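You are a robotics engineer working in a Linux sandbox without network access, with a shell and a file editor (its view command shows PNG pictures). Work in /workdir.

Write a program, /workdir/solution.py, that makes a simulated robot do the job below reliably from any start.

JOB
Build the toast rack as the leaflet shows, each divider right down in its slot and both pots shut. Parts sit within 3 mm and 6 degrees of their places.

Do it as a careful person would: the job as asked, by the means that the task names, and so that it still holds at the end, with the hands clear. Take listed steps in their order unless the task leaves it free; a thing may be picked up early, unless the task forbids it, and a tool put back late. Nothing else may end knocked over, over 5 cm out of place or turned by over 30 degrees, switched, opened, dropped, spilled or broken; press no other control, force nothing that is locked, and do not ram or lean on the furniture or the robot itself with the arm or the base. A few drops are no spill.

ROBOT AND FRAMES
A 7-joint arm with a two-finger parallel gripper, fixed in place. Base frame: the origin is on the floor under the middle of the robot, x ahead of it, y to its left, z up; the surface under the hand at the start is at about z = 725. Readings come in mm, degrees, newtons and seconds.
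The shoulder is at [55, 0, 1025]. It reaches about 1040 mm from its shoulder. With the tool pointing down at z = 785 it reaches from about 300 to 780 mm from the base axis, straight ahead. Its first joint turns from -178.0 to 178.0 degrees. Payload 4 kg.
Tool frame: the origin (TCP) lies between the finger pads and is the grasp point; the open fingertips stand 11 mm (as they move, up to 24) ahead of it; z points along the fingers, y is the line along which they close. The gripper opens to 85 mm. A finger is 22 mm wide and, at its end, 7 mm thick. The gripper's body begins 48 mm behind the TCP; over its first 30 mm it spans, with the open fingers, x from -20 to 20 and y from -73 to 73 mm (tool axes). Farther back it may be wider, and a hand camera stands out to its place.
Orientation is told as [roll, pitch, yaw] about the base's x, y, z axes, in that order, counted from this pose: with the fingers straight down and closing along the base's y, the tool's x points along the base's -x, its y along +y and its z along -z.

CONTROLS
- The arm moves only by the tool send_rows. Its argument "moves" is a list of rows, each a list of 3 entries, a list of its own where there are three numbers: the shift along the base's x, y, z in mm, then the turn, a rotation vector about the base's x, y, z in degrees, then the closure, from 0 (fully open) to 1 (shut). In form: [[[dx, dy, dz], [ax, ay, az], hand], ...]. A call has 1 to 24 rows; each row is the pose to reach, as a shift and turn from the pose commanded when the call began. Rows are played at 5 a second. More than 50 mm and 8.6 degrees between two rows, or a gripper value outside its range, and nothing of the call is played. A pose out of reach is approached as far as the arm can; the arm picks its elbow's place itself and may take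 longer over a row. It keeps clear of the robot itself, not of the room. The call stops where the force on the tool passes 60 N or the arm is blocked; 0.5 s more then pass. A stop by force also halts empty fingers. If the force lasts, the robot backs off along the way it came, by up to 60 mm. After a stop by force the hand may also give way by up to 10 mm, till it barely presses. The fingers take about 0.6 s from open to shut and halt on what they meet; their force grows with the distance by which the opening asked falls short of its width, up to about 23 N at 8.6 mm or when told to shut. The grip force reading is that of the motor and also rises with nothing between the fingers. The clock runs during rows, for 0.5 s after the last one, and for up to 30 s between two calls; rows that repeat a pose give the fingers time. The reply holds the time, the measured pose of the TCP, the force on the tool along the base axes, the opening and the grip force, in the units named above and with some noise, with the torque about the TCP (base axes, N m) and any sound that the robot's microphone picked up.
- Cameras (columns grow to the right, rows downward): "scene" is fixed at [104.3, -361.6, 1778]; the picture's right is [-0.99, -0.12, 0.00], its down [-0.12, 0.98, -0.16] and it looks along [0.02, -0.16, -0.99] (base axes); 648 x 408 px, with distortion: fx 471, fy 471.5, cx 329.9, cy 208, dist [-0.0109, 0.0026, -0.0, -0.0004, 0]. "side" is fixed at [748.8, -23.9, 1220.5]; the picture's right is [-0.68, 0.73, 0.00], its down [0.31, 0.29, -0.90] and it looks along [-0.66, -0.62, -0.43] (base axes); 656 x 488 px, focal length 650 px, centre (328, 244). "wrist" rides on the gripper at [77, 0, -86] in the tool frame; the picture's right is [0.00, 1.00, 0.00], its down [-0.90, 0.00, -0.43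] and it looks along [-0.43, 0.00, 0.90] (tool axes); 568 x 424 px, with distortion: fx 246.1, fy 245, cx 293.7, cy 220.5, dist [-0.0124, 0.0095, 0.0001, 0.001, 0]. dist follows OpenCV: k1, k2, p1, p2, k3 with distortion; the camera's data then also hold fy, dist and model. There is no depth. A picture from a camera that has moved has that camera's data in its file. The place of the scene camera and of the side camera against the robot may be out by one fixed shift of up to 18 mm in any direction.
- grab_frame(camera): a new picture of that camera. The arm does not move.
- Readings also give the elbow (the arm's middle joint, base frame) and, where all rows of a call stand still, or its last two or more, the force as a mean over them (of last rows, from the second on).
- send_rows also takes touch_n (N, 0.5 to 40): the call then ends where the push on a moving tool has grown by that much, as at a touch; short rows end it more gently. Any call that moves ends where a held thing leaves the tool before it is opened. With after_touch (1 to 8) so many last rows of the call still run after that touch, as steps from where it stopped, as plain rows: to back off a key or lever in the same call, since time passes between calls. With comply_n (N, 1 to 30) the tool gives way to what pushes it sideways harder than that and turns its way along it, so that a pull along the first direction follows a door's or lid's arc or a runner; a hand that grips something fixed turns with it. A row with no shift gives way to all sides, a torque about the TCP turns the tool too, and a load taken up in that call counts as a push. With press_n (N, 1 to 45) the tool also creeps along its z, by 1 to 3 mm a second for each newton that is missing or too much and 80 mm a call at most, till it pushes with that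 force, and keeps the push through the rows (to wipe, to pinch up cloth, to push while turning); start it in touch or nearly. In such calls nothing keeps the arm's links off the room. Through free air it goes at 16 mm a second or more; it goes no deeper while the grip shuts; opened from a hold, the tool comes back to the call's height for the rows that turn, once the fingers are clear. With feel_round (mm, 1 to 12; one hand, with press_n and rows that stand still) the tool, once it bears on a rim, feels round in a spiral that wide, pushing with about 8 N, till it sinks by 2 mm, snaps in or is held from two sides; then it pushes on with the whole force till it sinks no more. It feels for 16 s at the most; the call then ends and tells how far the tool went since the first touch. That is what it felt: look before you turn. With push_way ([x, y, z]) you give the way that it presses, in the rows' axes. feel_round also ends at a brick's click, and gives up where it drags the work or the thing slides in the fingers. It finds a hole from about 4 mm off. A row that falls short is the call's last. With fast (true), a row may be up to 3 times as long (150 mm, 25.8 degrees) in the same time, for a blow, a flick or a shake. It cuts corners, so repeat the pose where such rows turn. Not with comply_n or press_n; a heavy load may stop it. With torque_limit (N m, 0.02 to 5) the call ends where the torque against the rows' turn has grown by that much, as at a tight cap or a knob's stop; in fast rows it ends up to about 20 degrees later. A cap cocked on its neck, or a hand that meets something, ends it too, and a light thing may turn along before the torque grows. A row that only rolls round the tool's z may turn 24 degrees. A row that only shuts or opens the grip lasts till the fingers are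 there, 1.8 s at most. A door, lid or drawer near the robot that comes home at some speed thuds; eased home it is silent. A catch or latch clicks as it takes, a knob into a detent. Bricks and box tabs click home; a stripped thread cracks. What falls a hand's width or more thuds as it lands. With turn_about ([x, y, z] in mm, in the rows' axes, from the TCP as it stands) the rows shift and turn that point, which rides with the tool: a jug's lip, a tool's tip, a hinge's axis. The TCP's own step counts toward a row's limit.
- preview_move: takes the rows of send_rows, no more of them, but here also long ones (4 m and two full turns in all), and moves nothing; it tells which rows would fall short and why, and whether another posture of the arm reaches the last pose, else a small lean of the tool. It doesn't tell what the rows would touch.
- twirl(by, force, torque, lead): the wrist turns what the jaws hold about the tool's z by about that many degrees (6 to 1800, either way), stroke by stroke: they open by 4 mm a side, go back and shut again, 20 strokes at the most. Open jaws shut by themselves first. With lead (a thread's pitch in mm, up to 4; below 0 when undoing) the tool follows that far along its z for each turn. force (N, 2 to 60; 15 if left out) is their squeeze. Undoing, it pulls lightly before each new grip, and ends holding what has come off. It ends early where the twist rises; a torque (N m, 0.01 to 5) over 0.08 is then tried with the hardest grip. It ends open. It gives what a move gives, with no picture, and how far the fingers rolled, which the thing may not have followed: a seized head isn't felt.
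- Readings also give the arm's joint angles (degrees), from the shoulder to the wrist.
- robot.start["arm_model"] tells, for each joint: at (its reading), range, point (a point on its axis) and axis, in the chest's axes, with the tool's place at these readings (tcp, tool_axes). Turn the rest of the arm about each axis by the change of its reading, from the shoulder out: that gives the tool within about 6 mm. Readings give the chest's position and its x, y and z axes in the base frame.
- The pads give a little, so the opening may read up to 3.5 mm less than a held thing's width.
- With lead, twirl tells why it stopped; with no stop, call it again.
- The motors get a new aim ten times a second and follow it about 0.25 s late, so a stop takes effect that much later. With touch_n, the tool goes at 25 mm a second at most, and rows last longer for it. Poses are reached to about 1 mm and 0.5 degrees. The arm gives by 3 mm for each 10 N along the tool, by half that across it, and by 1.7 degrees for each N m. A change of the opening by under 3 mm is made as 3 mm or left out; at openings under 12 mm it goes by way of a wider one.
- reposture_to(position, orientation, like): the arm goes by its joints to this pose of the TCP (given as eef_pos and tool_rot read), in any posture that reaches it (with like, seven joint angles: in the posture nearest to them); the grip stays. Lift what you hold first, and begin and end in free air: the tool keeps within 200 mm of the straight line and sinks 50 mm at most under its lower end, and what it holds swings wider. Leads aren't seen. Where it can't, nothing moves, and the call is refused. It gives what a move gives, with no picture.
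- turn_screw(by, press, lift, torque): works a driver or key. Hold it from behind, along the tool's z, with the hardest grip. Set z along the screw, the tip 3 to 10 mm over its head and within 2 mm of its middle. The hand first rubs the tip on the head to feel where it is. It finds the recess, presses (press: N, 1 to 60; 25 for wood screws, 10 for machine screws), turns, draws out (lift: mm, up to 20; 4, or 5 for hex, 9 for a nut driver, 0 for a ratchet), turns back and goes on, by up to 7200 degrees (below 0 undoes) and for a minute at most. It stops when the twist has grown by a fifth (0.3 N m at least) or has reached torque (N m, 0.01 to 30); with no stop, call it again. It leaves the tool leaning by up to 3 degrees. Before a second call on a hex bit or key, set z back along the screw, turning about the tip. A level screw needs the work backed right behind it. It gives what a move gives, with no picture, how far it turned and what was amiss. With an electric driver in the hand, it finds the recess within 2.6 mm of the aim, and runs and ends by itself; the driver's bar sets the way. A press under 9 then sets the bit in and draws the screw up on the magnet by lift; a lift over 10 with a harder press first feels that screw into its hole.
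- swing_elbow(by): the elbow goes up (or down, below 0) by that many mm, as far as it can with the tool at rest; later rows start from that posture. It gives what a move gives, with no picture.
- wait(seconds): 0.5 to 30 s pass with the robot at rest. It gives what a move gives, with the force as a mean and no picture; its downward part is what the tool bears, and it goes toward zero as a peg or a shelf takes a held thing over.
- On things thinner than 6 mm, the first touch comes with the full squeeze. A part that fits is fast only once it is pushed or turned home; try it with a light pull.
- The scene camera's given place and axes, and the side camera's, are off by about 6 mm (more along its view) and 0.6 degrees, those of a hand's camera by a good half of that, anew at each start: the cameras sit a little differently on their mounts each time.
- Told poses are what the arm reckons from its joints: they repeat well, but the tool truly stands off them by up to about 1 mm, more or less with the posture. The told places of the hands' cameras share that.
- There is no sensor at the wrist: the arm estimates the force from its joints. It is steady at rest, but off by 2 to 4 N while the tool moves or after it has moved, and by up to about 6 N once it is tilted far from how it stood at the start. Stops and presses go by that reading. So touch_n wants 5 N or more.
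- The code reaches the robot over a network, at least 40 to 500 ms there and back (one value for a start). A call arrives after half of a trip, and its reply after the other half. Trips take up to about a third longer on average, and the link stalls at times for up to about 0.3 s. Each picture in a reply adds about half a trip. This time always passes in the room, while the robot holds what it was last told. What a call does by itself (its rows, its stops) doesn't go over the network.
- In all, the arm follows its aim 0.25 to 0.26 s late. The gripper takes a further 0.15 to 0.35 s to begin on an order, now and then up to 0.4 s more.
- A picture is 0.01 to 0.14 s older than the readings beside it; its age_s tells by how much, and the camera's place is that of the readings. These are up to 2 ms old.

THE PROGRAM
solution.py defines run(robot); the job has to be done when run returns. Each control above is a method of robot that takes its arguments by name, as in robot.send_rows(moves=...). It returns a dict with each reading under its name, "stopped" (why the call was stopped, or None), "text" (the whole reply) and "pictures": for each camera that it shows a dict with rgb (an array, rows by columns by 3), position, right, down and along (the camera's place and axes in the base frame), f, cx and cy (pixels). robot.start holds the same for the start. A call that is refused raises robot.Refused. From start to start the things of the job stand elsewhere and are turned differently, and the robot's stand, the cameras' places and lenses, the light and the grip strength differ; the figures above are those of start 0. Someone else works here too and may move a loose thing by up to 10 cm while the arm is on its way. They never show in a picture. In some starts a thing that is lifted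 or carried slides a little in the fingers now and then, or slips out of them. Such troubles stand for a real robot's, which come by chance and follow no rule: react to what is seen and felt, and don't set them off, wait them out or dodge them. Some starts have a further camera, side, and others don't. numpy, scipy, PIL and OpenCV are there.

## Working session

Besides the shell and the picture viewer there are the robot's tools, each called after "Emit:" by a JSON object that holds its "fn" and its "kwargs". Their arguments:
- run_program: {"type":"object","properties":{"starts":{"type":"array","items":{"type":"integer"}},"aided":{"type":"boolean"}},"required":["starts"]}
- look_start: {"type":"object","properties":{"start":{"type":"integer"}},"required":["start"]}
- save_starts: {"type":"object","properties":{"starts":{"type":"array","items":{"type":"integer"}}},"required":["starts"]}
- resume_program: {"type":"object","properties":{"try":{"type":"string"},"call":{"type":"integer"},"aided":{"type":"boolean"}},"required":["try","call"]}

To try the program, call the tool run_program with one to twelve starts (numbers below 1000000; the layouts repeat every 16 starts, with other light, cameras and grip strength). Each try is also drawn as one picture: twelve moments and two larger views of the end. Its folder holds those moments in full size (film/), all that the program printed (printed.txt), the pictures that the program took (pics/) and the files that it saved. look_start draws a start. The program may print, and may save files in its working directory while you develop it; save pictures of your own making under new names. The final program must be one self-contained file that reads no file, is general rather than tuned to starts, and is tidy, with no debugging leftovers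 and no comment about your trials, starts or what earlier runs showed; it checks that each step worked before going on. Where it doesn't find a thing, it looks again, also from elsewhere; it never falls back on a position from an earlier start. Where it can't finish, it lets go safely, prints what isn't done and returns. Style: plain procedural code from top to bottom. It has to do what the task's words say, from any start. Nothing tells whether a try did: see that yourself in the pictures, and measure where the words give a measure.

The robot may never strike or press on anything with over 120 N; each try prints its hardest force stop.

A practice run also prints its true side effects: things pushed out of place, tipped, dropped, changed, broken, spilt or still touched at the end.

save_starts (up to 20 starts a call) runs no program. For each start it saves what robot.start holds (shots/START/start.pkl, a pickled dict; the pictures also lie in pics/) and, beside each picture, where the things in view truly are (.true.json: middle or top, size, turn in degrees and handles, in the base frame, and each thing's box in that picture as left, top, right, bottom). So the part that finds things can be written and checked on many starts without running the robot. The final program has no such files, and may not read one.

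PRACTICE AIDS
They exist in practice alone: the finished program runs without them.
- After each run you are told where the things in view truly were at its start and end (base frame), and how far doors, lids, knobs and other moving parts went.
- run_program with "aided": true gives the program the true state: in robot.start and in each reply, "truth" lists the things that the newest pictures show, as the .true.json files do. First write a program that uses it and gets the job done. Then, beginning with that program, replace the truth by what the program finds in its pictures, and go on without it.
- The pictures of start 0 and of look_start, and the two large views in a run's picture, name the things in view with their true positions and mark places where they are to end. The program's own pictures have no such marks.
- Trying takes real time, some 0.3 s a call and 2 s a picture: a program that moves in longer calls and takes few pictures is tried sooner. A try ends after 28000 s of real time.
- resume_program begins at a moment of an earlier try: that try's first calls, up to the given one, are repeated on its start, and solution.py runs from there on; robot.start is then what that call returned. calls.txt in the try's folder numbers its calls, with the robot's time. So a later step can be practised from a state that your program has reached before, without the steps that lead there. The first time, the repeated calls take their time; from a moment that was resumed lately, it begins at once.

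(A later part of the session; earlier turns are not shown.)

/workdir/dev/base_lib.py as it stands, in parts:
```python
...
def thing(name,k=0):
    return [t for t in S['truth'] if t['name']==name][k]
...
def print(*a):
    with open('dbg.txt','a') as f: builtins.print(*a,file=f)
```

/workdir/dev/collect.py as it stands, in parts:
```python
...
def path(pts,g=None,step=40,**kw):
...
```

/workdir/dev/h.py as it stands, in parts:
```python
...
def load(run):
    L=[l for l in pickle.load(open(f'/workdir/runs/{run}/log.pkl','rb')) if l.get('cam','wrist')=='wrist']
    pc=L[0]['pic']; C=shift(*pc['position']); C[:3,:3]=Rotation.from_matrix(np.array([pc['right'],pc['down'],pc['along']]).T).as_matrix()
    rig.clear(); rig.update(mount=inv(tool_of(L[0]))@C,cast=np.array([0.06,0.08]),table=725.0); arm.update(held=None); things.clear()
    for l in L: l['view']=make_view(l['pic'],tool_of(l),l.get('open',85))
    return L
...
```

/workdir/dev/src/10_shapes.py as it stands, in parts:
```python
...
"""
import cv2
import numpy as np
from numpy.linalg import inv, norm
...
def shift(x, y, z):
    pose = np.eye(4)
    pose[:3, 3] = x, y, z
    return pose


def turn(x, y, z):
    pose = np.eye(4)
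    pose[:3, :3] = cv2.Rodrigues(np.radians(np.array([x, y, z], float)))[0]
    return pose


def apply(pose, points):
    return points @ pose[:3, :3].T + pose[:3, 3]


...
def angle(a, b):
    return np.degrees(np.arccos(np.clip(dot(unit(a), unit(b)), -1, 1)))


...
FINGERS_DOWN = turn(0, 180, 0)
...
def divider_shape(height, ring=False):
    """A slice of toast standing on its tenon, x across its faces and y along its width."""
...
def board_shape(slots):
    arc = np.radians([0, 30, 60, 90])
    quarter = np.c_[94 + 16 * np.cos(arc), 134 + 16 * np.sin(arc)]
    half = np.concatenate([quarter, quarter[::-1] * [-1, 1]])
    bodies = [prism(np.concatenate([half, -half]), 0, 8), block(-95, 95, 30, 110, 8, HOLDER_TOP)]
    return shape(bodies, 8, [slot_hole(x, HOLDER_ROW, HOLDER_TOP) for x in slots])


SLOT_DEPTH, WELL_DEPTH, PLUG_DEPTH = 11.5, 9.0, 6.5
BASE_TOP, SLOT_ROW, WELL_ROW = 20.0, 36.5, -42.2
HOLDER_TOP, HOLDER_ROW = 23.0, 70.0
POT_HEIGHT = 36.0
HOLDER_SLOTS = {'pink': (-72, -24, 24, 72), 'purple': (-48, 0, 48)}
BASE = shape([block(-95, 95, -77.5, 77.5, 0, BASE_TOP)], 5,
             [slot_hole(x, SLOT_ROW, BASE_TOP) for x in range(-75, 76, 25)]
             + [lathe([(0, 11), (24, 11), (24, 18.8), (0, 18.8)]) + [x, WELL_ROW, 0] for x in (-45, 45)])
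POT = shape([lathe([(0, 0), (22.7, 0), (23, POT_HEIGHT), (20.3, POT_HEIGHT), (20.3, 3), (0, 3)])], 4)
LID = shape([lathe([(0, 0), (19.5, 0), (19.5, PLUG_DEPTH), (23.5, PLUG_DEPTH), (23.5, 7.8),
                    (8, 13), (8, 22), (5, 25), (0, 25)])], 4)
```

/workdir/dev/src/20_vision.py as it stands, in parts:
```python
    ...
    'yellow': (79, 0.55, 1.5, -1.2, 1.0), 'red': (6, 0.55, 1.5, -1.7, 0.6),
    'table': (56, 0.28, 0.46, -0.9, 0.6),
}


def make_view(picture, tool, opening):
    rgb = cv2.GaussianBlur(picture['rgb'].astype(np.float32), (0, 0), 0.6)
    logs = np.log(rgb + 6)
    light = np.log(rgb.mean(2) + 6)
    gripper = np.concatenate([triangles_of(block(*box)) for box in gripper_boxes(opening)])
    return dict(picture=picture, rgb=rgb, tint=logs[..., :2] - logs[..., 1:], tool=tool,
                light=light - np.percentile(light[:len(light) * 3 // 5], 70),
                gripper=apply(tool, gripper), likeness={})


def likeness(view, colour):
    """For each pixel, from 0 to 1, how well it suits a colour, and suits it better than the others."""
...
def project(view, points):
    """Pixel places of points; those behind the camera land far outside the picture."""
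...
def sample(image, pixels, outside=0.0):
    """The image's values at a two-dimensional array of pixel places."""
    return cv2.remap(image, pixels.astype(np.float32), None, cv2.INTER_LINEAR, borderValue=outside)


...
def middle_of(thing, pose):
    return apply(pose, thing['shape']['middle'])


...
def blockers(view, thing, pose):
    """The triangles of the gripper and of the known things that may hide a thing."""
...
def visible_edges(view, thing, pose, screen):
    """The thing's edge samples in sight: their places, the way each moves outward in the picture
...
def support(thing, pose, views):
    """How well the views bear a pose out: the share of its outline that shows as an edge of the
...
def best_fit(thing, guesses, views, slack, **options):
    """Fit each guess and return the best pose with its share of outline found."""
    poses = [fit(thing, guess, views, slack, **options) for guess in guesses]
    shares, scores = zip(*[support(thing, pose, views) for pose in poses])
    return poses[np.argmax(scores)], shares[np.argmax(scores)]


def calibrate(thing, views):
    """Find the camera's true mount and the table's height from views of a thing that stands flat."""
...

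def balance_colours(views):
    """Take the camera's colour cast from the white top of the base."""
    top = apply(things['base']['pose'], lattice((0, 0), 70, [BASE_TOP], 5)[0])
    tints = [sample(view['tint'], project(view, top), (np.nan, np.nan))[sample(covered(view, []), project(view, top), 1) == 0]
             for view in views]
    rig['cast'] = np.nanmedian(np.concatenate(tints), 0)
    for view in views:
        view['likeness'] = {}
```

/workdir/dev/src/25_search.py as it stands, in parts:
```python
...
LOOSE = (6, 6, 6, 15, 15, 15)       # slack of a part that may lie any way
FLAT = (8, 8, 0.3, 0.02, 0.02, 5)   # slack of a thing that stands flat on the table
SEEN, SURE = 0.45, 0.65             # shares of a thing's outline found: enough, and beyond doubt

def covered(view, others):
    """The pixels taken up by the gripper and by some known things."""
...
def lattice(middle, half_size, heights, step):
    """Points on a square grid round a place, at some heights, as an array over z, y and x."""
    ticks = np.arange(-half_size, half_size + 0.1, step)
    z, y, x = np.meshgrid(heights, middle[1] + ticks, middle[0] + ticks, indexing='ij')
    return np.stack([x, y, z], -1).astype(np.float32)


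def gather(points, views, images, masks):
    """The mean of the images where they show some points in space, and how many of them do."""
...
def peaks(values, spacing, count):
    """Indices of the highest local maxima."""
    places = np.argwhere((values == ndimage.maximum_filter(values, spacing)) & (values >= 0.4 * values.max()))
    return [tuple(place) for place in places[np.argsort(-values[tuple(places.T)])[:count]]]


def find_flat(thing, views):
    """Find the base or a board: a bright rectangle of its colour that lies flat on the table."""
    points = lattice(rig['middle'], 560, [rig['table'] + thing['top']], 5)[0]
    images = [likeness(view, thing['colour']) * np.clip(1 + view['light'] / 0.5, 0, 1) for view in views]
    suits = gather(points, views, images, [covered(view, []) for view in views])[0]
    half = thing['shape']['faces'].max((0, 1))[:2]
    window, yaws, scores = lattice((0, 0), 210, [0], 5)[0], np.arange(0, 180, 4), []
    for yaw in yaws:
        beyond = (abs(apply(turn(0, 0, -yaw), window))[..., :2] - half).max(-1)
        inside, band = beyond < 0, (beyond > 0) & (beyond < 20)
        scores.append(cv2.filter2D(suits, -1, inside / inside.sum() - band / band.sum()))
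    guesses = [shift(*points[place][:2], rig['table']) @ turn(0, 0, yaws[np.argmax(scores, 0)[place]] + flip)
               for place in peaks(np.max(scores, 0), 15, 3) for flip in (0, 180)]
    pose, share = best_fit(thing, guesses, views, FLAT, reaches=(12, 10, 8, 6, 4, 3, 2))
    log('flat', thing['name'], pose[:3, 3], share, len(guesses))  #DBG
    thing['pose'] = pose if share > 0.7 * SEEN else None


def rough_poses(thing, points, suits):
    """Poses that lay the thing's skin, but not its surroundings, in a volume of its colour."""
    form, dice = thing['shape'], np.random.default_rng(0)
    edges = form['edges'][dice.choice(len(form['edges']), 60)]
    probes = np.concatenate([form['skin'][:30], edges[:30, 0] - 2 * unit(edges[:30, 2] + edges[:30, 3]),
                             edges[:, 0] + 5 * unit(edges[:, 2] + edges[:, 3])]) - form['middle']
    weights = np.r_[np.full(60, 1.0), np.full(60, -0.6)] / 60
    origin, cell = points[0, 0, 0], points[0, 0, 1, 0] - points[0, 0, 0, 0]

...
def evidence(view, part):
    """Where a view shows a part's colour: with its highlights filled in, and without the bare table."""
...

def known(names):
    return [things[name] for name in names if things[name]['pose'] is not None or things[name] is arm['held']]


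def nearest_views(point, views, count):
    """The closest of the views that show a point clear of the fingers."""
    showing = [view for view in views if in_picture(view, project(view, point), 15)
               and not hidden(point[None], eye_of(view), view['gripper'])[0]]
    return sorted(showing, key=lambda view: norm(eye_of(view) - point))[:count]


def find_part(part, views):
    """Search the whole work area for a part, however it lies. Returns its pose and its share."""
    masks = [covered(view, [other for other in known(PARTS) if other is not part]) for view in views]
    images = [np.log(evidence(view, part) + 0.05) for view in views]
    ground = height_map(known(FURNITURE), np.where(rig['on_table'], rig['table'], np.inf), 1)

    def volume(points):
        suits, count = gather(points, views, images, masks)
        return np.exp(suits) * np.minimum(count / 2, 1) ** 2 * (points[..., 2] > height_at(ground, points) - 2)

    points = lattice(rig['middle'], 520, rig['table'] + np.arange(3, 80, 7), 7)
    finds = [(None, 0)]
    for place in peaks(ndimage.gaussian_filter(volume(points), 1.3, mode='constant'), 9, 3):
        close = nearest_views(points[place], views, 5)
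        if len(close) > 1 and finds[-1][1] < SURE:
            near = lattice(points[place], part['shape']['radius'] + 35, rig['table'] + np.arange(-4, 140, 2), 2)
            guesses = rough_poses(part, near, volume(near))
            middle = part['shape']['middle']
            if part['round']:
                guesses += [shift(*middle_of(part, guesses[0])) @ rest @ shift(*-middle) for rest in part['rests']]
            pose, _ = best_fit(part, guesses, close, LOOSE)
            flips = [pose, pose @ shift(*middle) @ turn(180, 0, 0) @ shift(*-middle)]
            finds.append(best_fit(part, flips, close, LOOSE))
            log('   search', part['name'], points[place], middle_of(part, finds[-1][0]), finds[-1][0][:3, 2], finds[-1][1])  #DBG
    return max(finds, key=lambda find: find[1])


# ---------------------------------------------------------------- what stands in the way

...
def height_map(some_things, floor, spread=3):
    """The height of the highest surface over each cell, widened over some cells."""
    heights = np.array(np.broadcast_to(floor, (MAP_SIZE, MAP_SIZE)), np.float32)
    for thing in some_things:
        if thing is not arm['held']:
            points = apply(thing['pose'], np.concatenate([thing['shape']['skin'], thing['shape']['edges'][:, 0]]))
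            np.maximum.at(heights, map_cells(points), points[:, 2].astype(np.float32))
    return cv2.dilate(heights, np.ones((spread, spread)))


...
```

```bash
cd /workdir/dev && cat > src/15_state.py <<'E'
# ---------------------------------------------------------------- the hand and its grasps

SHOULDER = np.array([55.0, 0.0, 1025.0])
FULL_OPENING = 85.3
UPPER_ARM, FOREARM, WRIST_TO_TCP = 421.0, 314.0, 309.5
WRIST_BOXES = [(-38, 38, -43, 43, -150, -76), (38, 100, -15, 15, -118, -78), (-68, -35, -15, 15, -120, -80),
               (-47, 88, -47, 47, -172, -146), (-47, 47, -47, 47, -360, -140)]


def fingertip(opening):
    """How far the fingertips stand ahead of the TCP."""
    return np.sqrt(56.7 ** 2 - (opening / 2 - 5.5) ** 2) - 32


def gripper_boxes(opening):
    """Pads, links, knuckles and palm in the tool frame, as x, y and z ranges."""
    y, tip = opening / 2, fingertip(opening)
    finger = [(-11, 11, y, y + 7.5, tip - 38, tip), (-13.5, 13.5, y + 3, y + 16, tip - 45, tip - 18),
              (-19.5, 19.5, y - 4, y + 33, -90, tip - 40)]
    other = [(x0, x1, -y1, -y0, z0, z1) for x0, x1, y0, y1, z0, z1 in finger]
    return finger + other + [(-20, 20, -y, y, -90, -49)]


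@functools.lru_cache
def hand_points(opening):
    """Points over the surface of hand and wrist, and the room that each needs below it."""
    points, room = [], []
    for box, need in zip(gripper_boxes(opening) + WRIST_BOXES, (0, 2, 3, 0, 2, 3, 3, 8, 8, 8, 8, 8)):
        low, high = np.array(box[::2]), np.array(box[1::2])
        grid = np.array(np.meshgrid(*[np.linspace(a, b, int((b - a) / (5 + need / 2)) + 2)
                                      for a, b in zip(low, high)])).reshape(3, -1).T
        points.append(grid[((grid == low) | (grid == high)).any(1)])
        room.append(np.full(len(points[-1]), need))
    return np.concatenate(points), np.concatenate(room)


def pinch(frame, lean, depth, width, cost):
    """A grasp at a frame's origin on a part. It closes along the frame's y, leans about that
    line, and its lowest corner reaches some depth below the origin."""
    slide = 11 * np.clip(lean / 35, -1, 1)
    sink = depth - (11 - abs(slide)) * abs(np.sin(np.radians(lean)))
    tool = frame @ shift(0, 0, -sink) @ turn(0, lean, 0) @ shift(-slide, 0, fingertip(width)) @ FINGERS_DOWN
    return dict(in_hand=inv(tool), width=width, cost=cost)


def either_way(*angles):
    return sorted({sign * a for a in angles for sign in (1, -1)})


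def divider_grasps(height):
    """By the edges at the crown or the flanks, with a pad's corner where it lies flat, or by the faces."""
    crown, flat = shift(0, 0, height - 15), turn(0, 90, 0)
    grasps = [pinch(crown @ turn(0, a, 0), 0, depth, 57.4, cost) for depth, cost in ((18, 0), (12, 0.5))
              for a in either_way(0, 8, 16, 24, 35, 45, 60, 75, 90)]
    grasps += [pinch(shift(0, 0, 22) @ turn(0, a, 0), 0, 10, 52, 1) for a in either_way(90, 110, 130, 155, 180)]
    for frame, way in ((flat, -1), (inv(flat), 1)):
        grasps += [pinch(shift(0, 0, height - 34) @ frame, way * a, 2.2, 52, 1.5) for a in either_way(0, 20)]
        grasps += [pinch(shift(0, 0, height - 29) @ frame, way * a, 2.2, 52, 1.5) for a in (35, 45, 55)]
        grasps += [pinch(crown @ frame, way * a, 2.2, 57.4, 3) for a in (35, 45, 55)]
    for a in either_way(0, 20, 45, 65, 90, 115, 135, 180):
        rim = 1 / max(abs(np.cos(np.radians(a))) / (height / 2), abs(np.sin(np.radians(a))) / 27)
        grasps.append(pinch(shift(0, 0, height / 2) @ turn(a, 0, 0) @ turn(0, 0, 90) @ shift(0, 0, rim - 12), 0, 9, 6, 4))
    return grasps


def pot_grasps():
    return ([pinch(shift(0, 0, 28) @ turn(0, a, 0), 0, 15 - abs(a) / 15, 46, 0)
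             for a in either_way(0, 10, 20, 30, 45, 60, 90)]
            + [pinch(shift(0, 0, 12) @ turn(0, a, 0), 0, 11, 46, 0.5) for a in either_way(120, 135, 150, 180)])


def lid_grasps():
    """By the knob, or across the rim where the lid lies upside down."""
    return ([pinch(shift(0, 0, 18), a, 4.6, 16, 0) for a in either_way(0, 10, 20, 30, 45)]
            + [pinch(shift(0, 0, 7) @ turn(0, a, 0), 0, 7, 47, 2) for a in either_way(*range(60, 181, 15))])


# ---------------------------------------------------------------- the job

FURNITURE = ['base', 'pink board', 'purple board']
DIVIDERS = [('handle', 'brass', 91.5, 0),
            ('left tall divider', 'walnut', 86.5, -25), ('right tall divider', 'walnut', 86.5, 25),
            ('left medium divider', 'cherry', 71.5, -50), ('right medium divider', 'cherry', 71.5, 50),
            ('left low divider', 'maple', 56.5, -75), ('right low divider', 'maple', 56.5, 75)]
POTS = [('yellow', -45), ('red', 45)]
PARTS = [name for name, *_ in DIVIDERS] + [f'{colour} {kind}' for kind in ('pot', 'lid') for colour, _ in POTS]

arm = {}        # the robot, the tool's pose, the opening, the closure asked and the part held
rig = {}        # the camera's mount and colour cast, the table's height and what clutters it
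things = {}     # name: shape, colour, pose (None while it is not known) and how to handle it


def station(support, seat, depth, topple=np.eye(4)):
    """A place to put a part: its pose on a support, how deep it sinks in, and how it then topples."""
    return dict(support=support, seat=seat, depth=depth, topple=topple)


def place_of(stop):
    return things[stop['support']]['pose'] @ stop['seat']


def holder_stations():
    return [station(f'{colour} board', shift(x, HOLDER_ROW, HOLDER_TOP - SLOT_DEPTH), SLOT_DEPTH)
            for colour, slots in HOLDER_SLOTS.items() for x in slots]


def set_out_things():
    """The things of the job, with each part's place as the leaflet shows it. A part's rests are
    pairs of tilts about its y: how it may be let go on a flat spot, and how it then lies."""
    def add(name, colour, form, **more):
        things[name] = dict(name=name, colour=colour, shape=form, pose=None, done=False, **more)

    things.clear()
    add('base', 'marble', BASE, top=BASE_TOP)
    for colour, slots in HOLDER_SLOTS.items():
        add(f'{colour} board', colour, board_shape(slots), top=8)
    for name, colour, height, x in DIVIDERS:
        add(name, colour, divider_shape(height, ring=name == 'handle'), round=False, grasps=divider_grasps(height),
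            rests=[(90, 90)], goal=station('base', shift(x, SLOT_ROW, BASE_TOP - SLOT_DEPTH), SLOT_DEPTH))
    for colour, x in POTS:
        add(f'{colour} pot', colour, POT, round=True, grasps=pot_grasps(), rests=[(0, 0), (25, 0), (90, 90)],
            goal=station('base', shift(x, WELL_ROW, BASE_TOP - WELL_DEPTH), WELL_DEPTH))
        add(f'{colour} lid', colour, LID, round=True, grasps=lid_grasps(), rests=[(0, 0), (45, 0), (65, 0)],
            goal=station(f'{colour} pot', shift(0, 0, POT_HEIGHT - PLUG_DEPTH), PLUG_DEPTH))
E
python - <<'E'
import re
p='src/10_shapes.py'; s=open(p).read()
s=s.replace('import cv2\nimport numpy','import functools\n\nimport cv2\nimport numpy'); open(p,'w').write(s)
p='src/20_vision.py'; s=open(p).read()
s=s.replace("for box in gripper_boxes(opening)])","for box in gripper_boxes(opening) + WRIST_BOXES[:1]])")
s=s[:s.index('def balance_colours')]+'''def balance_colours(thing, views):
    """Take the camera's colour cast from the top of the base or of a board."""
    top = apply(thing['pose'], lattice((0, -20), 50, [thing['top']], 5)[0])
    tints = [sample(view['tint'], project(view, top))[sample(covered(view, []), project(view, top), 1) == 0]
             for view in views]
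    rig['cast'] = np.median(np.concatenate(tints), 0) - TRUE_TINTS[thing['colour']]
    for view in views:
        view['likeness'] = {}
'''
s=s.replace("""    'table': (56, 0.28, 0.46, -0.9, 0.6),
}
""","""    'table': (56, 0.28, 0.46, -0.9, 0.6),
}
TRUE_TINTS = {'marble': (0, 0), 'pink': (0.2, 0.02), 'purple': (0.075, -0.22)}
""")
open(p,'w').write(s)
E
grep -n "" /workdir/runs/009_start40/printed.txt | head; python - <<'E'
import pickle
s=pickle.load(open('/workdir/shots/0/start.pkl','rb')); print(s.keys()); print(s['pictures']['wrist'].keys()); print(s['text'][:1500])
E
```

```text
dict_keys(['stopped', 'text', 't', 'eef_pos', 'tool_rot', 'contact_force', 'ft_torque', 'opening', 'finger_force', 'joint angles', 'elbow', 'chest position', 'chest axes', 'pictures', 'arm_model'])
dict_keys(['position', 'right', 'down', 'along', 'f', 'cx', 'cy', 'fy', 'dist', 'model', 'age_s', 'rgb'])
t: 0.0
eef_pos: [87.0, -451.8, 974.5]
tool_rot: [0.0, 0.0, 0.0]
contact_force: [0.0, 0.0, 0.0]
ft_torque: [0.0, 0.0, 0.0]
opening: 85.3
finger_force: 0.1
joint angles: [-85.9, 23.1, 1.2, 90.9, -0.5, 66.0, -92.7]
elbow: [65.9, -164.9, 1412.1]
chest position: [0.0, 0.0, 1024.7]
chest axes: [[1.0, 0.0, 0.0], [0.0, 1.0, 0.0], [0.0, 0.0, 1.0]]
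```

```bash
cd /workdir/dev && python - <<'E'
p='src/25_search.py'; s=open(p).read()
a=s.index('def find_flat'); b=s.index('def rough_poses')
s=s[:a]+'''def find_flat(thing, views, span):
    """Find the base or a board, within some span of the middle of the work area: a bright
    rectangle of its colour that lies flat on the table."""
    points = lattice(rig['middle'], span + 200, [rig['table'] + thing['top']], 5)[0]
    images = [likeness(view, thing['colour']) * np.clip(1 + view['light'] / 0.5, 0, 1) for view in views]
    suits = gather(points, views, images, [covered(view, []) for view in views])[0]
    half = thing['shape']['faces'].max((0, 1))[:2]
    window, yaws, scores = lattice((0, 0), 210, [0], 5)[0], np.arange(0, 180, 4), []
    for yaw in yaws:
        beyond = (abs(apply(turn(0, 0, -yaw), window))[..., :2] - half).max(-1)
        inside, band = beyond < 0, (beyond > 0) & (beyond < 20)
        scores.append(cv2.filter2D(suits, -1, inside / inside.sum() - band / band.sum()))
    within = norm(points[..., :2] - rig['middle'][:2], axis=-1) < span
    guesses = [shift(*points[place][:2], rig['table']) @ turn(0, 0, yaws[np.argmax(scores, 0)[place]] + flip)
               for place in peaks(np.max(scores, 0) * within, 15, 4) for flip in (0, 180)]
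    pose, share = best_fit(thing, guesses, views, FLAT, reaches=(12, 10, 8, 6, 4, 3, 2))
    log('flat', thing['name'], pose[:3, 3], share, len(guesses))  #DBG
    return pose if share > FAINT else None


'''+s[b:]
s=s.replace('''SEEN, SURE = 0.45, 0.65             # shares of a thing's outline found: enough, and beyond doubt''',
'''SLOTTED = (2, 2, 1, 1.5, 1.5, 1.5)  # slack of a divider that stands in a slot
FAINT, SEEN, SURE = 0.3, 0.45, 0.65  # shares of a thing's outline that show in the pictures''')
a=s.index('def find_part'); 
s=s[:a]+'''def settle(part, guesses, views):
    """The best pose near some guesses, which may have the part the wrong way round."""
    middle = shift(*part['shape']['middle'])
    pose = best_fit(part, guesses, views, LOOSE)[0] @ middle
    if part['round']:
        others = [pose @ turn(180, 0, 0)] + [shift(*pose[:3, 3]) @ turn(0, 0, heading) @ turn(0, tilt, 0)
                                             for heading, tilt in ROUND_LIES]
    else:
        others = [pose @ turn(spin, 0, 0) for spin in (90, 180, 270)]
    poses = [fit(part, guess @ inv(middle), views, LOOSE) for guess in [pose] + others]
    ground = height_map(known(FURNITURE), rig['table'], 1)
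    if part['round']:
        foot = middle_of(part, poses[2])
        poses.append(fit(part, shift(*foot[:2], height_at(ground, foot)), views, (6, 6, 0.5, 0.1, 0.1, 0.1)))
    shares, scores = np.array([support(part, pose, views) for pose in poses]).T
    tilts = np.array([angle(pose[:3, 2], UP) for pose in poses])
    sunk = np.array([-clearance(apply(pose, part['shape']['skin']), ground) for pose in poses])
    best = np.argmax(scores + abs(scores).max() * (0.08 * (tilts < 0.5) + 0.08 * (tilts < 35) - 0.1 * (sunk > 4)))
    return levelled(poses[best]) if part['round'] else poses[best], shares[best]


def levelled(pose):
    """The same pose of a round part, spun so that its y lies level."""
    return pose @ turn(0, 0, np.degrees(np.arctan2(pose[2, 1], pose[2, 0])))


def in_slots(part, views):
    """Try a divider in each free slot of the holders and in its own. Returns pose and share."""
    finds = []
    for pose in [place_of(stop) for stop in holder_stations() + [part['goal']]]:
        close = nearest_views(middle_of(part, pose), views, 4)
        if close and not any(norm(other['pose'][:3, 3] - pose[:3, 3]) < 10 for other in lying(PARTS) if other is not part):
            pose = fit(part, pose, close, SLOTTED, reaches=(5, 4, 3, 2, 1.5))
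            finds.append((pose, support(part, pose, close)[0]))
    return max(finds, key=lambda find: find[1], default=(None, 0))


def anywhere(part, views):
    """Search the work area for a part, however it lies. Returns poses and shares, the likeliest first."""
    masks = [covered(view, [other for other in known(PARTS) if other is not part]) for view in views]
    images = [np.log(evidence(view, part) + 0.05) for view in views]
    ground = height_map(known(FURNITURE), np.where(rig['clutter'] > 0, np.inf, rig['table']), 1)
    astray = cv2.distanceTransform(1 - work_area(), cv2.DIST_L2, 3) * MAP_CELL

    def volume(points):
        suits, count = gather(points, views, images, masks)
        return np.exp(suits) * np.minimum(count / 2, 1) ** 2 * (points[..., 2] > height_at(ground, points) - 2)

    points = lattice(rig['middle'], 520, rig['table'] + np.arange(3, 80, 7), 7)
    chance = ndimage.gaussian_filter(volume(points), 1.3, mode='constant') / (1 + height_at(astray, points) / 100)
    finds = []
    for place in peaks(chance, 9, 4):
        close = nearest_views(points[place], views, 5)
        if len(close) > 1:
            near = lattice(points[place], part['shape']['radius'] + 35, rig['table'] + np.arange(-4, 140, 2), 2)
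            finds.append(settle(part, rough_poses(part, near, volume(near)), close))
            log('   search', part['name'], points[place], middle_of(part, finds[-1][0]), finds[-1][0][:3, 2], finds[-1][1])  #DBG
    return sorted(finds, key=lambda find: min(height_at(astray, middle_of(part, find[0])) / 250, 0.25) - find[1])
'''
s=s.replace('''FAINT, SEEN''','''ROUND_LIES = [(0, 0)] + [(a, 25) for a in (0, 120, 240)] + [(a, b) for a in (0, 90, 180, 270) for b in (90, 140)]
FAINT, SEEN''',1)
s=s.replace('''def known(names):
    return [things[name] for name in names if things[name]['pose'] is not None or things[name] is arm['held']]
''','''def known(names):
    return [things[name] for name in names if things[name]['pose'] is not None]


def lying(names):
    return [thing for thing in known(names) if thing is not arm['held']]
''')
open(p,'w').write(s)
E
cat > src/27_map.py <<'E'
# ---------------------------------------------------------------- what stands in the way

MAP_CELL, MAP_SIZE = 2.0, 1100


def map_cells(points):
    cells = np.clip(points[..., :2] / MAP_CELL + MAP_SIZE / 2, 0, MAP_SIZE - 1).astype(int)
    return cells[..., 1], cells[..., 0]


def height_at(heights, points):
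    return heights[map_cells(points)]


def clearance(points, heights, room=0):
    """How far some points could sink before one of them is nearer than its room to what is below."""
    return (points[:, 2] - room - height_at(heights, points)).min()


def height_map(some_things, floor, spread=3):
    """The height of the highest surface over each cell, widened over some cells."""
    heights = np.array(np.broadcast_to(floor, (MAP_SIZE, MAP_SIZE)), np.float32)
    for thing in some_things:
        points = apply(thing['pose'], np.concatenate([thing['shape']['skin'], thing['shape']['edges'][:, 0]]))
        own = np.zeros_like(heights)
        np.maximum.at(own, map_cells(points), points[:, 2].astype(np.float32))
        heights = np.maximum(heights, cv2.morphologyEx(own, cv2.MORPH_CLOSE, np.ones((2, 2))) if False else own)
    return cv2.dilate(cv2.morphologyEx(heights, cv2.MORPH_CLOSE, np.ones((3, 3))), np.ones((spread, spread)))


def obstacles(spread, but=None):
    """The height map of all that lies on the table, but for one thing."""
    return height_map([thing for thing in lying(things) if thing is not but], rig['table'] + rig['clutter'], spread)


def work_area():
    """The cells under and between the base and the boards."""
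    rims = np.concatenate([apply(thing['pose'], thing['shape']['edges'][:, 0]) for thing in known(FURNITURE)])
    hull = cv2.convexHull(np.column_stack(map_cells(rims)[::-1]).astype(np.int32))
    return cv2.fillConvexPoly(np.zeros((MAP_SIZE, MAP_SIZE), np.uint8), hull, 1)


def map_clutter(views):
    """The height to allow for whatever else stands on the table. Such things are taken
    to be as high as a beaker, and large ones to rise like the leaning leaflet."""
    cell = 3 * MAP_CELL
    points = lattice((0, 0), MAP_CELL * MAP_SIZE / 2, [rig['table']], cell)[0]
    masks = [covered(view, known(things)) for view in views]
    wood, count = gather(points, views, [likeness(view, 'table') for view in views], masks)
    mat = gather(points, views, [likeness(view, 'mat') for view in views], masks)[0]
    ours = height_at(height_map(known(things), work_area(), 15), points) > 0
    patches = ndimage.label(ndimage.binary_opening(wood > 0.5, iterations=2) | ours)[0]
    top = np.isin(patches, patches[ours]) & (patches > 0) & ~ours
    extent = cv2.fillConvexPoly(np.zeros(top.shape, np.uint8), cv2.convexHull(np.argwhere(top)[:, ::-1]), 1) > 0
    taken = ndimage.binary_opening(extent & ~ours & (count > 0) & (wood + mat < 0.4), iterations=2)
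    taken = ndimage.binary_closing(taken, iterations=4) & ~ours
    depth = ndimage.distance_transform_edt(taken | ~extent) * cell
    heights = (taken * np.clip(1.75 * depth, 95, 280)).astype(np.float32)
    return cv2.resize(heights, (MAP_SIZE, MAP_SIZE), interpolation=cv2.INTER_NEAREST)
E
python - <<'E'
p='/workdir/dev/src/27_map.py'; s=open(p).read()
s=s.replace('''        own = np.zeros_like(heights)
        np.maximum.at(own, map_cells(points), points[:, 2].astype(np.float32))
        heights = np.maximum(heights, cv2.morphologyEx(own, cv2.MORPH_CLOSE, np.ones((2, 2))) if False else own)
''','''        np.maximum.at(heights, map_cells(points), points[:, 2].astype(np.float32))
''')
open(p,'w').write(s)
p='/workdir/dev/src/25_search.py'; s=open(p).read()
if '# ---------------------------------------------------------------- what stands' in s: print('dup!')
E
cat > h.py <<'E'
# offline harness
import glob,pickle,sys,time,builtins,numpy as np,cv2
import os
if os.path.exists("/workdir/pics/a.png"): os.remove("/workdir/pics/a.png")
np.set_printoptions(suppress=True,linewidth=200,precision=2)
VERB=[0]
def log(*a):
    if VERB[0]: builtins.print(*a)
def record(*a,**k): pass
for f in sorted(glob.glob('/workdir/dev/src/*.py')): exec(compile(open(f).read(),f,'exec'))
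def tool_of(l):
    A=np.eye(4); A[:3,:3]=Rotation.from_euler('xyz',l['rot'],degrees=True).as_matrix(); return shift(*l['pos'])@A@FINGERS_DOWN
def load(run):
    L=[l for l in pickle.load(open(f'/workdir/runs/{run}/log.pkl','rb')) if l.get('cam','wrist')=='wrist']
    pc=L[0]['pic']; C=shift(*pc['position']); C[:3,:3]=Rotation.from_matrix(np.array([pc['right'],pc['down'],pc['along']]).T).as_matrix()
    rig.clear(); rig.update(mount=inv(tool_of(L[0]))@C,cast=np.array([0.04,0.05]),table=725.0,clutter=np.zeros((MAP_SIZE,MAP_SIZE),np.float32)); arm.update(held=None); set_out_things()
    for l in L: l['view']=make_view(l['pic'],tool_of(l),l.get('open',85))
    return L
TN={'base':'toast rack base','pink board':'pink prep board','purple board':'purple prep board','handle':'brass ring handle','yellow pot':'yellow butter pot','red pot':'red jam pot','yellow lid':'yellow pot lid','red lid':'red pot lid'}
for s_ in ('left','right'):
    TN[s_+' tall divider']='tall walnut divider'; TN[s_+' medium divider']='medium cherry divider'; TN[s_+' low divider']='low maple divider'
def truth_of(th,pose,L):
    c=middle_of(th,pose); ts=[t for l in L for t in l.get('truth') or [] if t['name']==TN[th['name']]]
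    return min(ts,key=lambda t:norm(c-t['centre'])) if ts else None
def err(th,pose,L):
    if pose is None: return 'NONE'
    t=truth_of(th,pose,L)
    if t is None: return 'notruth'
    y=np.degrees(np.arctan2(pose[1,0],pose[0,0]))-t['yaw']; m=360 if 'top' in th else 180
    return f"{norm(middle_of(th,pose)-t['centre']):.1f}"+(f"/y{(y+m/2)%m-m/2:.0f}" if not th.get('round') else '')+(f"/t{angle(pose[:3,2],UP):.0f}:{t['tilt']}" if 'top' not in th else '')
def draw(view,items,crop=None,s=1):
    im=cv2.resize(view['picture']['rgb'][:,:,::-1],None,fx=s,fy=s,interpolation=cv2.INTER_CUBIC).copy()
    for th,pose in items:
        if pose is None: continue
        P,_,px,_,o=visible_edges(view,th,pose,blockers(view,th,pose))
        for p,k in zip(px,o): cv2.circle(im,tuple(np.round(((p+0.5)*s-0.5)*16).astype(int)),10 if s<3 else 16,(0,255,0) if k else (255,255,0),-1,cv2.LINE_AA,4)
    if crop is not None:
        c,r=crop; u=(project(view,np.array(c,float))+0.5)*s
        im=cv2.getRectSubPix(im,(r,r),(float(u[0]),float(u[1])))
    return im
def montage(ims,cols,f='/workdir/pics/a.png'):
    ims=list(ims)
    while len(ims)%cols: ims.append(np.zeros_like(ims[0]))
    cv2.imwrite(f,np.vstack([np.hstack(ims[k:k+cols]) for k in range(0,len(ims),cols)]))
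R9=[f'009_start{s}' for s in (32,33,34,35,36,37,39,40,43,45,46,47)]
E
cat > t7.py <<'E'
from h import *
VERB[0]=int(sys.argv[1]); ims=[]; G={}
for run in R9:
    L=load(run); V=[l['view'] for l in L[1:]]; S=V[:6]; t0=time.time()
    rig['middle']=np.array([t for t in L[0]['truth'] if t['name']=='toast rack base'][0]['centre'])+[60,-40,0]
    out=run
    for n in FURNITURE[1:]:
        t=things[n]; t['pose']=find_flat(t,S,500); out+=' | '+err(t,t['pose'],L)
    t=things['pink board']; balance_colours(t,V); calibrate(t,S)
    rig['middle']=(things['pink board']['pose'][:3,3]+things['purple board']['pose'][:3,3])/2
    b=things['base']; b['pose']=find_flat(b,S,220); out+=' | '+err(b,b['pose'],L)
    if b["pose"] is None: print(out); continue
    out+=f" s{support(b,b['pose'],S)[0]:.2f}"
    balance_colours(b,V); calibrate(b,V); out+=' '+err(b,b['pose'],L)+f" s{support(b,b['pose'],S)[0]:.2f} z{rig['table']:.1f}"
    for n in FURNITURE[1:]:
        t=things[n]; t['pose'][2,3]=rig['table']; t['pose']=fit(t,t['pose'],V,FLAT); out+=' | '+err(t,t['pose'],L)
    print(out,round(time.time()-t0,1)); out='      '; t0=time.time()
    for n in PARTS[:7]:
        t=things[n]; t['pose'],sh=in_slots(t,V); out+=f" | {err(t,t['pose'],L)} s{sh:.2f}"
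    print(out,round(time.time()-t0,1)); out='      '; t0=time.time()
    for n in PARTS[7:]:
        t=things[n]; F=anywhere(t,V); t['pose'],sh=F[0]; out+=f" | {err(t,t['pose'],L)} s{sh:.2f} ({len(F)})"
    print(out,round(time.time()-t0,1)); rig['clutter']=map_clutter(V)
    H=obstacles(3)-rig['table']; im=cv2.applyColorMap(np.clip(H+10,0,255).astype(np.uint8),cv2.COLORMAP_TURBO)
    ims.append(cv2.resize(im[:600,150:1100],None,fx=.45,fy=.45,interpolation=cv2.INTER_AREA)); G[run]=(dict(rig,clutter=rig['clutter'].astype(np.float16)),{n:t['pose'] for n,t in things.items()})
montage(ims,4); pickle.dump(G,open('g9.pkl','wb'))
E
timeout 570 python t7.py 0
```

```text
009_start32 | 7.4/y-0 | 7.3/y1 | 4.8/y0 s0.79 1.3/y0 s0.79 z726.2 | 1.5/y-0 | 2.3/y1 5.4
       | 1.7/y0/t1:0 s0.45 | 1.4/y-0/t1:0 s0.80 | 0.3/y-1/t0:0 s0.76 | 1.3/y-1/t1:0 s0.84 | 1.5/y0/t1:0 s0.57 | 1.0/y-0/t1:0 s0.77 | 1.5/y0/t1:0 s0.60 1.4
       | 2.1/t5:0 s0.61 (3) | 1.4/t0:0 s0.65 (2) | 1.8/t0:0 s0.72 (2) | 2.2/t0:0 s0.73 (1) 15.3
009_start33 | 8.2/y1 | 3.4/y-0 | 5.6/y-0 s0.86 0.9/y-0 s0.88 z725.2 | 1.8/y0 | 1.4/y-0 4.3
       | 2.5/y0/t0:0 s0.71 | 1.2/y1/t1:0 s0.82 | 0.9/y-0/t0:0 s0.82 | 1.3/y1/t1:0 s0.83 | 1.2/y-0/t0:0 s0.61 | 1.0/y1/t0:0 s0.83 | 1.3/y-0/t0:0 s0.81 1.6
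       | 1.3/t15:15 s0.80 (3) | 1.6/t0:0 s0.79 (2) | 2.3/t0:0 s0.79 (2) | 1.2/t0:0 s0.74 (1) 14.7
009_start34 | 1.8/y0 | 1.8/y1 | 5.6/y0 s0.75 1.1/y0 s0.81 z725.9 | 0.7/y0 | 1.9/y1 4.6
       | 0.9/y0/t0:0 s0.61 | 0.7/y2/t0:0 s0.83 | 0.5/y0/t0:0 s0.81 | 0.5/y1/t1:0 s0.85 | 0.8/y1/t0:0 s0.61 | 0.6/y0/t0:0 s0.86 | 0.5/y0/t1:0 s0.71 1.6
       | 0.6/t0:0 s0.73 (3) | 2.2/t4:0 s0.65 (2) | 0.7/t21:20 s0.78 (2) | 3.4/t2:0 s0.77 (1) 13.5
009_start35 | 5.1/y0 | 6.3/y0 | 5.8/y-0 s0.84 0.9/y-0 s0.86 z725.8 | 1.0/y-0 | 1.5/y0 4.6
       | 1.4/y1/t0:0 s0.64 | 0.3/y2/t0:0 s0.81 | 1.4/y-1/t1:0 s0.80 | 0.9/y1/t1:0 s0.86 | 1.0/y0/t0:0 s0.55 | 0.7/y0/t0:0 s0.79 | 1.0/y1/t0:0 s0.72 1.6
       | 0.6/t0:0 s0.80 (2) | 2.9/t2:0 s0.68 (2) | 0.7/t22:23 s0.74 (1) | 1.0/t19:19 s0.55 (1) 10.2
009_start36 | 3.1/y-1 | 5.9/y-1 | 1.6/y-0 s0.84 1.2/y-0 s0.85 z725.7 | 0.7/y-0 | 1.6/y-0 4.5
       | 1.3/y-0/t2:0 s0.69 | 0.7/y-1/t1:0 s0.82 | 1.2/y-1/t1:0 s0.78 | 1.0/y0/t0:0 s0.87 | 1.1/y-1/t0:0 s0.52 | 0.9/y-0/t0:0 s0.80 | 0.9/y0/t0:0 s0.73 1.6
       | 0.6/t4:0 s0.71 (3) | 2.1/t0:0 s0.63 (2) | 0.3/t23:25 s0.71 (2) | 1.1/t0:0 s0.66 (1) 13.8
009_start37 | 4.1/y1 | 4.6/y1 | 6.6/y1 s0.60 1.2/y0 s0.85 z725.1 | 1.8/y1 | 0.4/y1 4.7
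       | 2.0/y0/t0:0 s0.61 | 2.6/y0/t0:0 s0.81 | 2.0/y1/t1:0 s0.79 | 1.8/y1/t1:0 s0.86 | 0.5/y-0/t1:0 s0.57 | 1.3/y1/t1:0 s0.79 | 1.5/y0/t0:0 s0.73 1.7
       | 0.8/t0:0 s0.65 (3) | 602.6/t149:0 s0.73 (2) | 1.6/t1:0 s0.74 (2) | 609.1/t145:0 s0.44 (1) 14.7
009_start39 | 3.4/y-0 | 3.0/y0 | 4.6/y0 s0.70 1.8/y-0 s0.75 z725.7 | 1.3/y-0 | 2.2/y0 5.4
       | 0.9/y0/t1:0 s0.69 | 0.9/y0/t1:0 s0.82 | 0.9/y0/t0:0 s0.83 | 1.4/y0/t2:0 s0.88 | 1.8/y0/t0:0 s0.62 | 0.9/y-0/t1:0 s0.81 | 0.6/y1/t0:0 s0.68 1.7
       | 1.3/t0:0 s0.55 (3) | 2.3/t7:0 s0.58 (2) | 1.6/t0:0 s0.72 (2) | 1.8/t20:20 s0.78 (1) 13.3
009_start40 | 2.4/y0 | 2.2/y0 | 4.6/y-0 s0.79 0.6/y-0 s0.80 z725.2 | 0.9/y0 | 3.2/y1 4.3
       | 2.3/y0/t1:0 s0.67 | 1.3/y0/t1:0 s0.85 | 0.8/y1/t1:0 s0.83 | 0.7/y1/t1:0 s0.91 | 1.0/y0/t1:0 s0.66 | 0.7/y0/t0:0 s0.87 | 1.1/y-0/t1:0 s0.64 1.6
       | 2.4/t0:0 s0.60 (2) | 2.7/t4:0 s0.69 (2) | 0.6/t20:20 s0.77 (1) | 0.4/t20:20 s0.79 (1) 12.5
009_start43 | 3.4/y-0 | 3.0/y1 | 3.5/y-0 s0.85 1.5/y-0 s0.87 z725.5 | 1.7/y-0 | 0.8/y0 4.9
       | 2.5/y-0/t1:0 s0.60 | 1.4/y-1/t1:0 s0.86 | 0.9/y-0/t0:0 s0.85 | 1.3/y0/t1:0 s0.83 | 1.2/y0/t0:0 s0.52 | 1.4/y-0/t0:0 s0.82 | 1.1/y-0/t2:0 s0.79 1.5
       | 592.3/t151:15 s0.77 (2) | 1.4/t0:0 s0.74 (2) | 589.7/t75:0 s0.47 (1) | 1.0/t24:24 s0.72 (1) 11.7
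009_start45 | 4.5/y-0 | 6.0/y-0 | 3.0/y-0 s0.85 0.5/y-0 s0.88 z724.9 | 0.8/y-0 | 1.4/y0 5.0
       | 1.1/y-0/t1:0 s0.75 | 1.3/y0/t1:0 s0.85 | 0.8/y-1/t1:0 s0.84 | 0.4/y0/t1:0 s0.89 | 1.1/y-1/t1:0 s0.60 | 1.1/y0/t1:0 s0.86 | 0.9/y-0/t2:0 s0.80 1.9
       | 1.3/t4:0 s0.64 (4) | 1.9/t0:0 s0.64 (2) | 1.0/t0:0 s0.77 (3) | 0.6/t18:18 s0.71 (1) 18.4
009_start46 | 3.2/y0 | 4.0/y0 | 4.7/y0 s0.80 0.4/y0 s0.83 z725.3 | 1.2/y0 | 1.0/y0 5.0
       | 0.8/y-0/t1:0 s0.65 | 0.8/y1/t0:0 s0.83 | 1.0/y0/t0:0 s0.77 | 1.9/y1/t0:0 s0.84 | 1.1/y0/t1:0 s0.64 | 0.6/y0/t1:0 s0.85 | 0.7/y0/t1:0 s0.84 2.0
       | 2.5/t0:0 s0.64 (3) | 1.8/t0:0 s0.79 (2) | 1.4/t21:20 s0.79 (2) | 1.0/t0:0 s0.71 (1) 16.1
009_start47 | 1.6/y-0 | 1.5/y-0 | 6.3/y-0 s0.83 1.0/y0 s0.87 z725.2 | 0.6/y-0 | 0.9/y0 4.7
       | 1.5/y-0/t0:0 s0.67 | 1.0/y1/t1:0 s0.89 | 0.7/y-1/t1:0 s0.87 | 1.0/y0/t1:0 s0.87 | 0.9/y-0/t0:0 s0.71 | 1.0/y0/t0:0 s0.82 | 0.4/y0/t0:0 s0.68 1.8
       | 0.7/t14:15 s0.87 (3) | 0.8/t0:0 s0.64 (2) | 1.4/t20:20 s0.76 (2) | 0.6/t0:0 s0.71 (1) 16.0
```

View /workdir/pics/a.png

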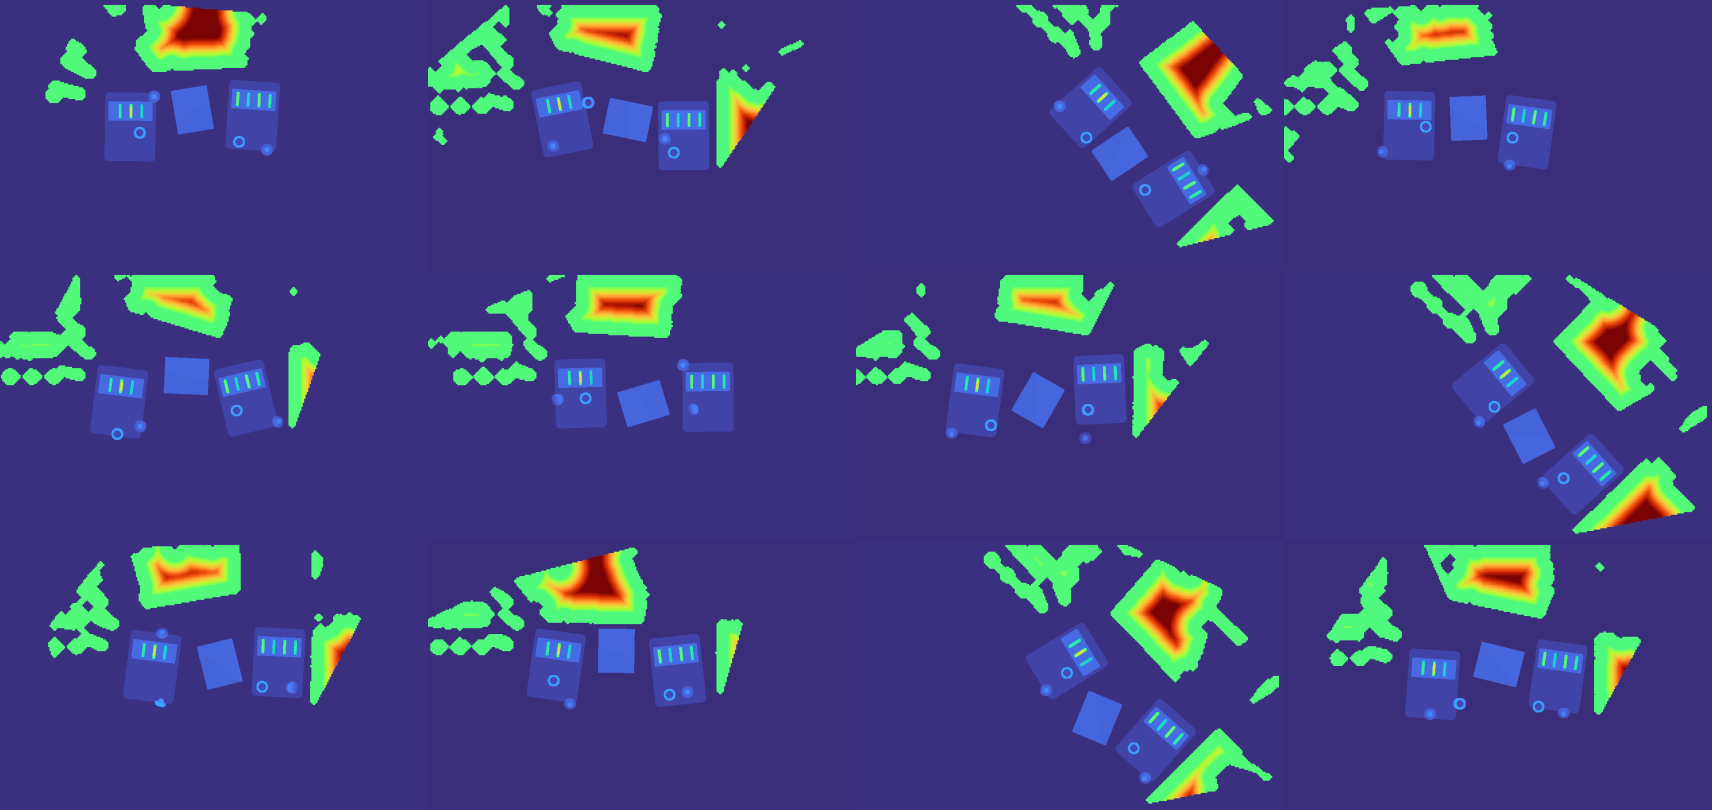

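```bash
cd /workdir/dev && cat > t8.py <<'E'
from h import *
G=pickle.load(open('g9.pkl','rb')); ims=[]
for run in ('009_start33','009_start40','009_start43','009_start37'):
    L=load(run); V=[l['view'] for l in L[1:]]; rig.update(G[run][0]); rig['clutter']=np.zeros((1100,1100),np.float32)
    for n,p in G[run][1].items(): things[n]['pose']=p
    points = lattice((0, 0), 1100, [rig['table']], 6)[0]; masks=[covered(v,known(things)) for v in V]
    wood,count=gather(points,V,[likeness(v,'table') for v in V],masks)
    rgb=np.stack([gather(points,V,[v['rgb'][...,k] for v in V],masks)[0] for k in (2,1,0)],-1)
    ims+=[cv2.resize(x[:200,50:].astype(np.uint8),None,fx=1.3,fy=1.3) for x in (rgb,np.repeat(wood[...,None]*255,3,2))]
    if run[-2:] in ('43','37'):
        c='yellow' if run[-2:]=='43' else 'red'
        things[c+' pot']['pose']=things[c+' lid']['pose']=None
        ground=height_map(known(FURNITURE),rig['table'],1)
        for k in ('pot','lid'):
            t=things[f'{c} {k}']
            for pose,sh in anywhere(t,V):
                m=middle_of(t,pose); print(run,k,m,err(t,pose,L),round(sh,2),support(t,pose,nearest_views(m,V,5)),clearance(apply(pose,t['shape']['skin']),ground))
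montage(ims,4)
E
python t8.py
```

```text
009_start43 pot [ 494.85 -444.42  730.7 ] 592.3/t151:15 0.77 (np.float64(0.7687981856516933), np.float64(28.951745565486497)) -29.076058337655354
009_start43 pot [ -91.72 -365.27  748.17] 0.8/t17:15 0.82 (np.float64(0.8072941892235679), np.float64(95.9697470598629)) -0.9956890867189259
009_start43 lid [ 499.82 -444.43  745.98] 1.9/t2:0 0.69 (np.float64(0.6903929336475535), np.float64(71.41546551584224)) -0.2781005608483156
009_start43 lid [ -85.84 -379.18  754.24] 589.7/t75:0 0.47 (np.float64(0.4556582138072927), np.float64(7.371317846823503)) -2.714245810931061
009_start37 pot [-219.58 -525.92  728.29] 602.6/t149:0 0.73 (np.float64(0.7162568836864601), np.float64(15.63050869498112)) -31.546040560310303
009_start37 pot [ 381.51 -480.06  750.18] 2.2/t0:0 0.6 (np.float64(0.6024368862356612), np.float64(46.45313173752491)) -0.6462517235357836
009_start37 lid [-224.21 -524.31  746.62] 1.8/t4:0 0.63 (np.float64(0.6372736489991783), np.float64(50.20523622354019)) 0.0607174230228793
009_start37 lid [ 382.57 -481.57  736.08] 609.1/t145:0 0.44 (np.float64(0.43404997166122056), np.float64(-6.24970208014882)) -9.700151160413043
```

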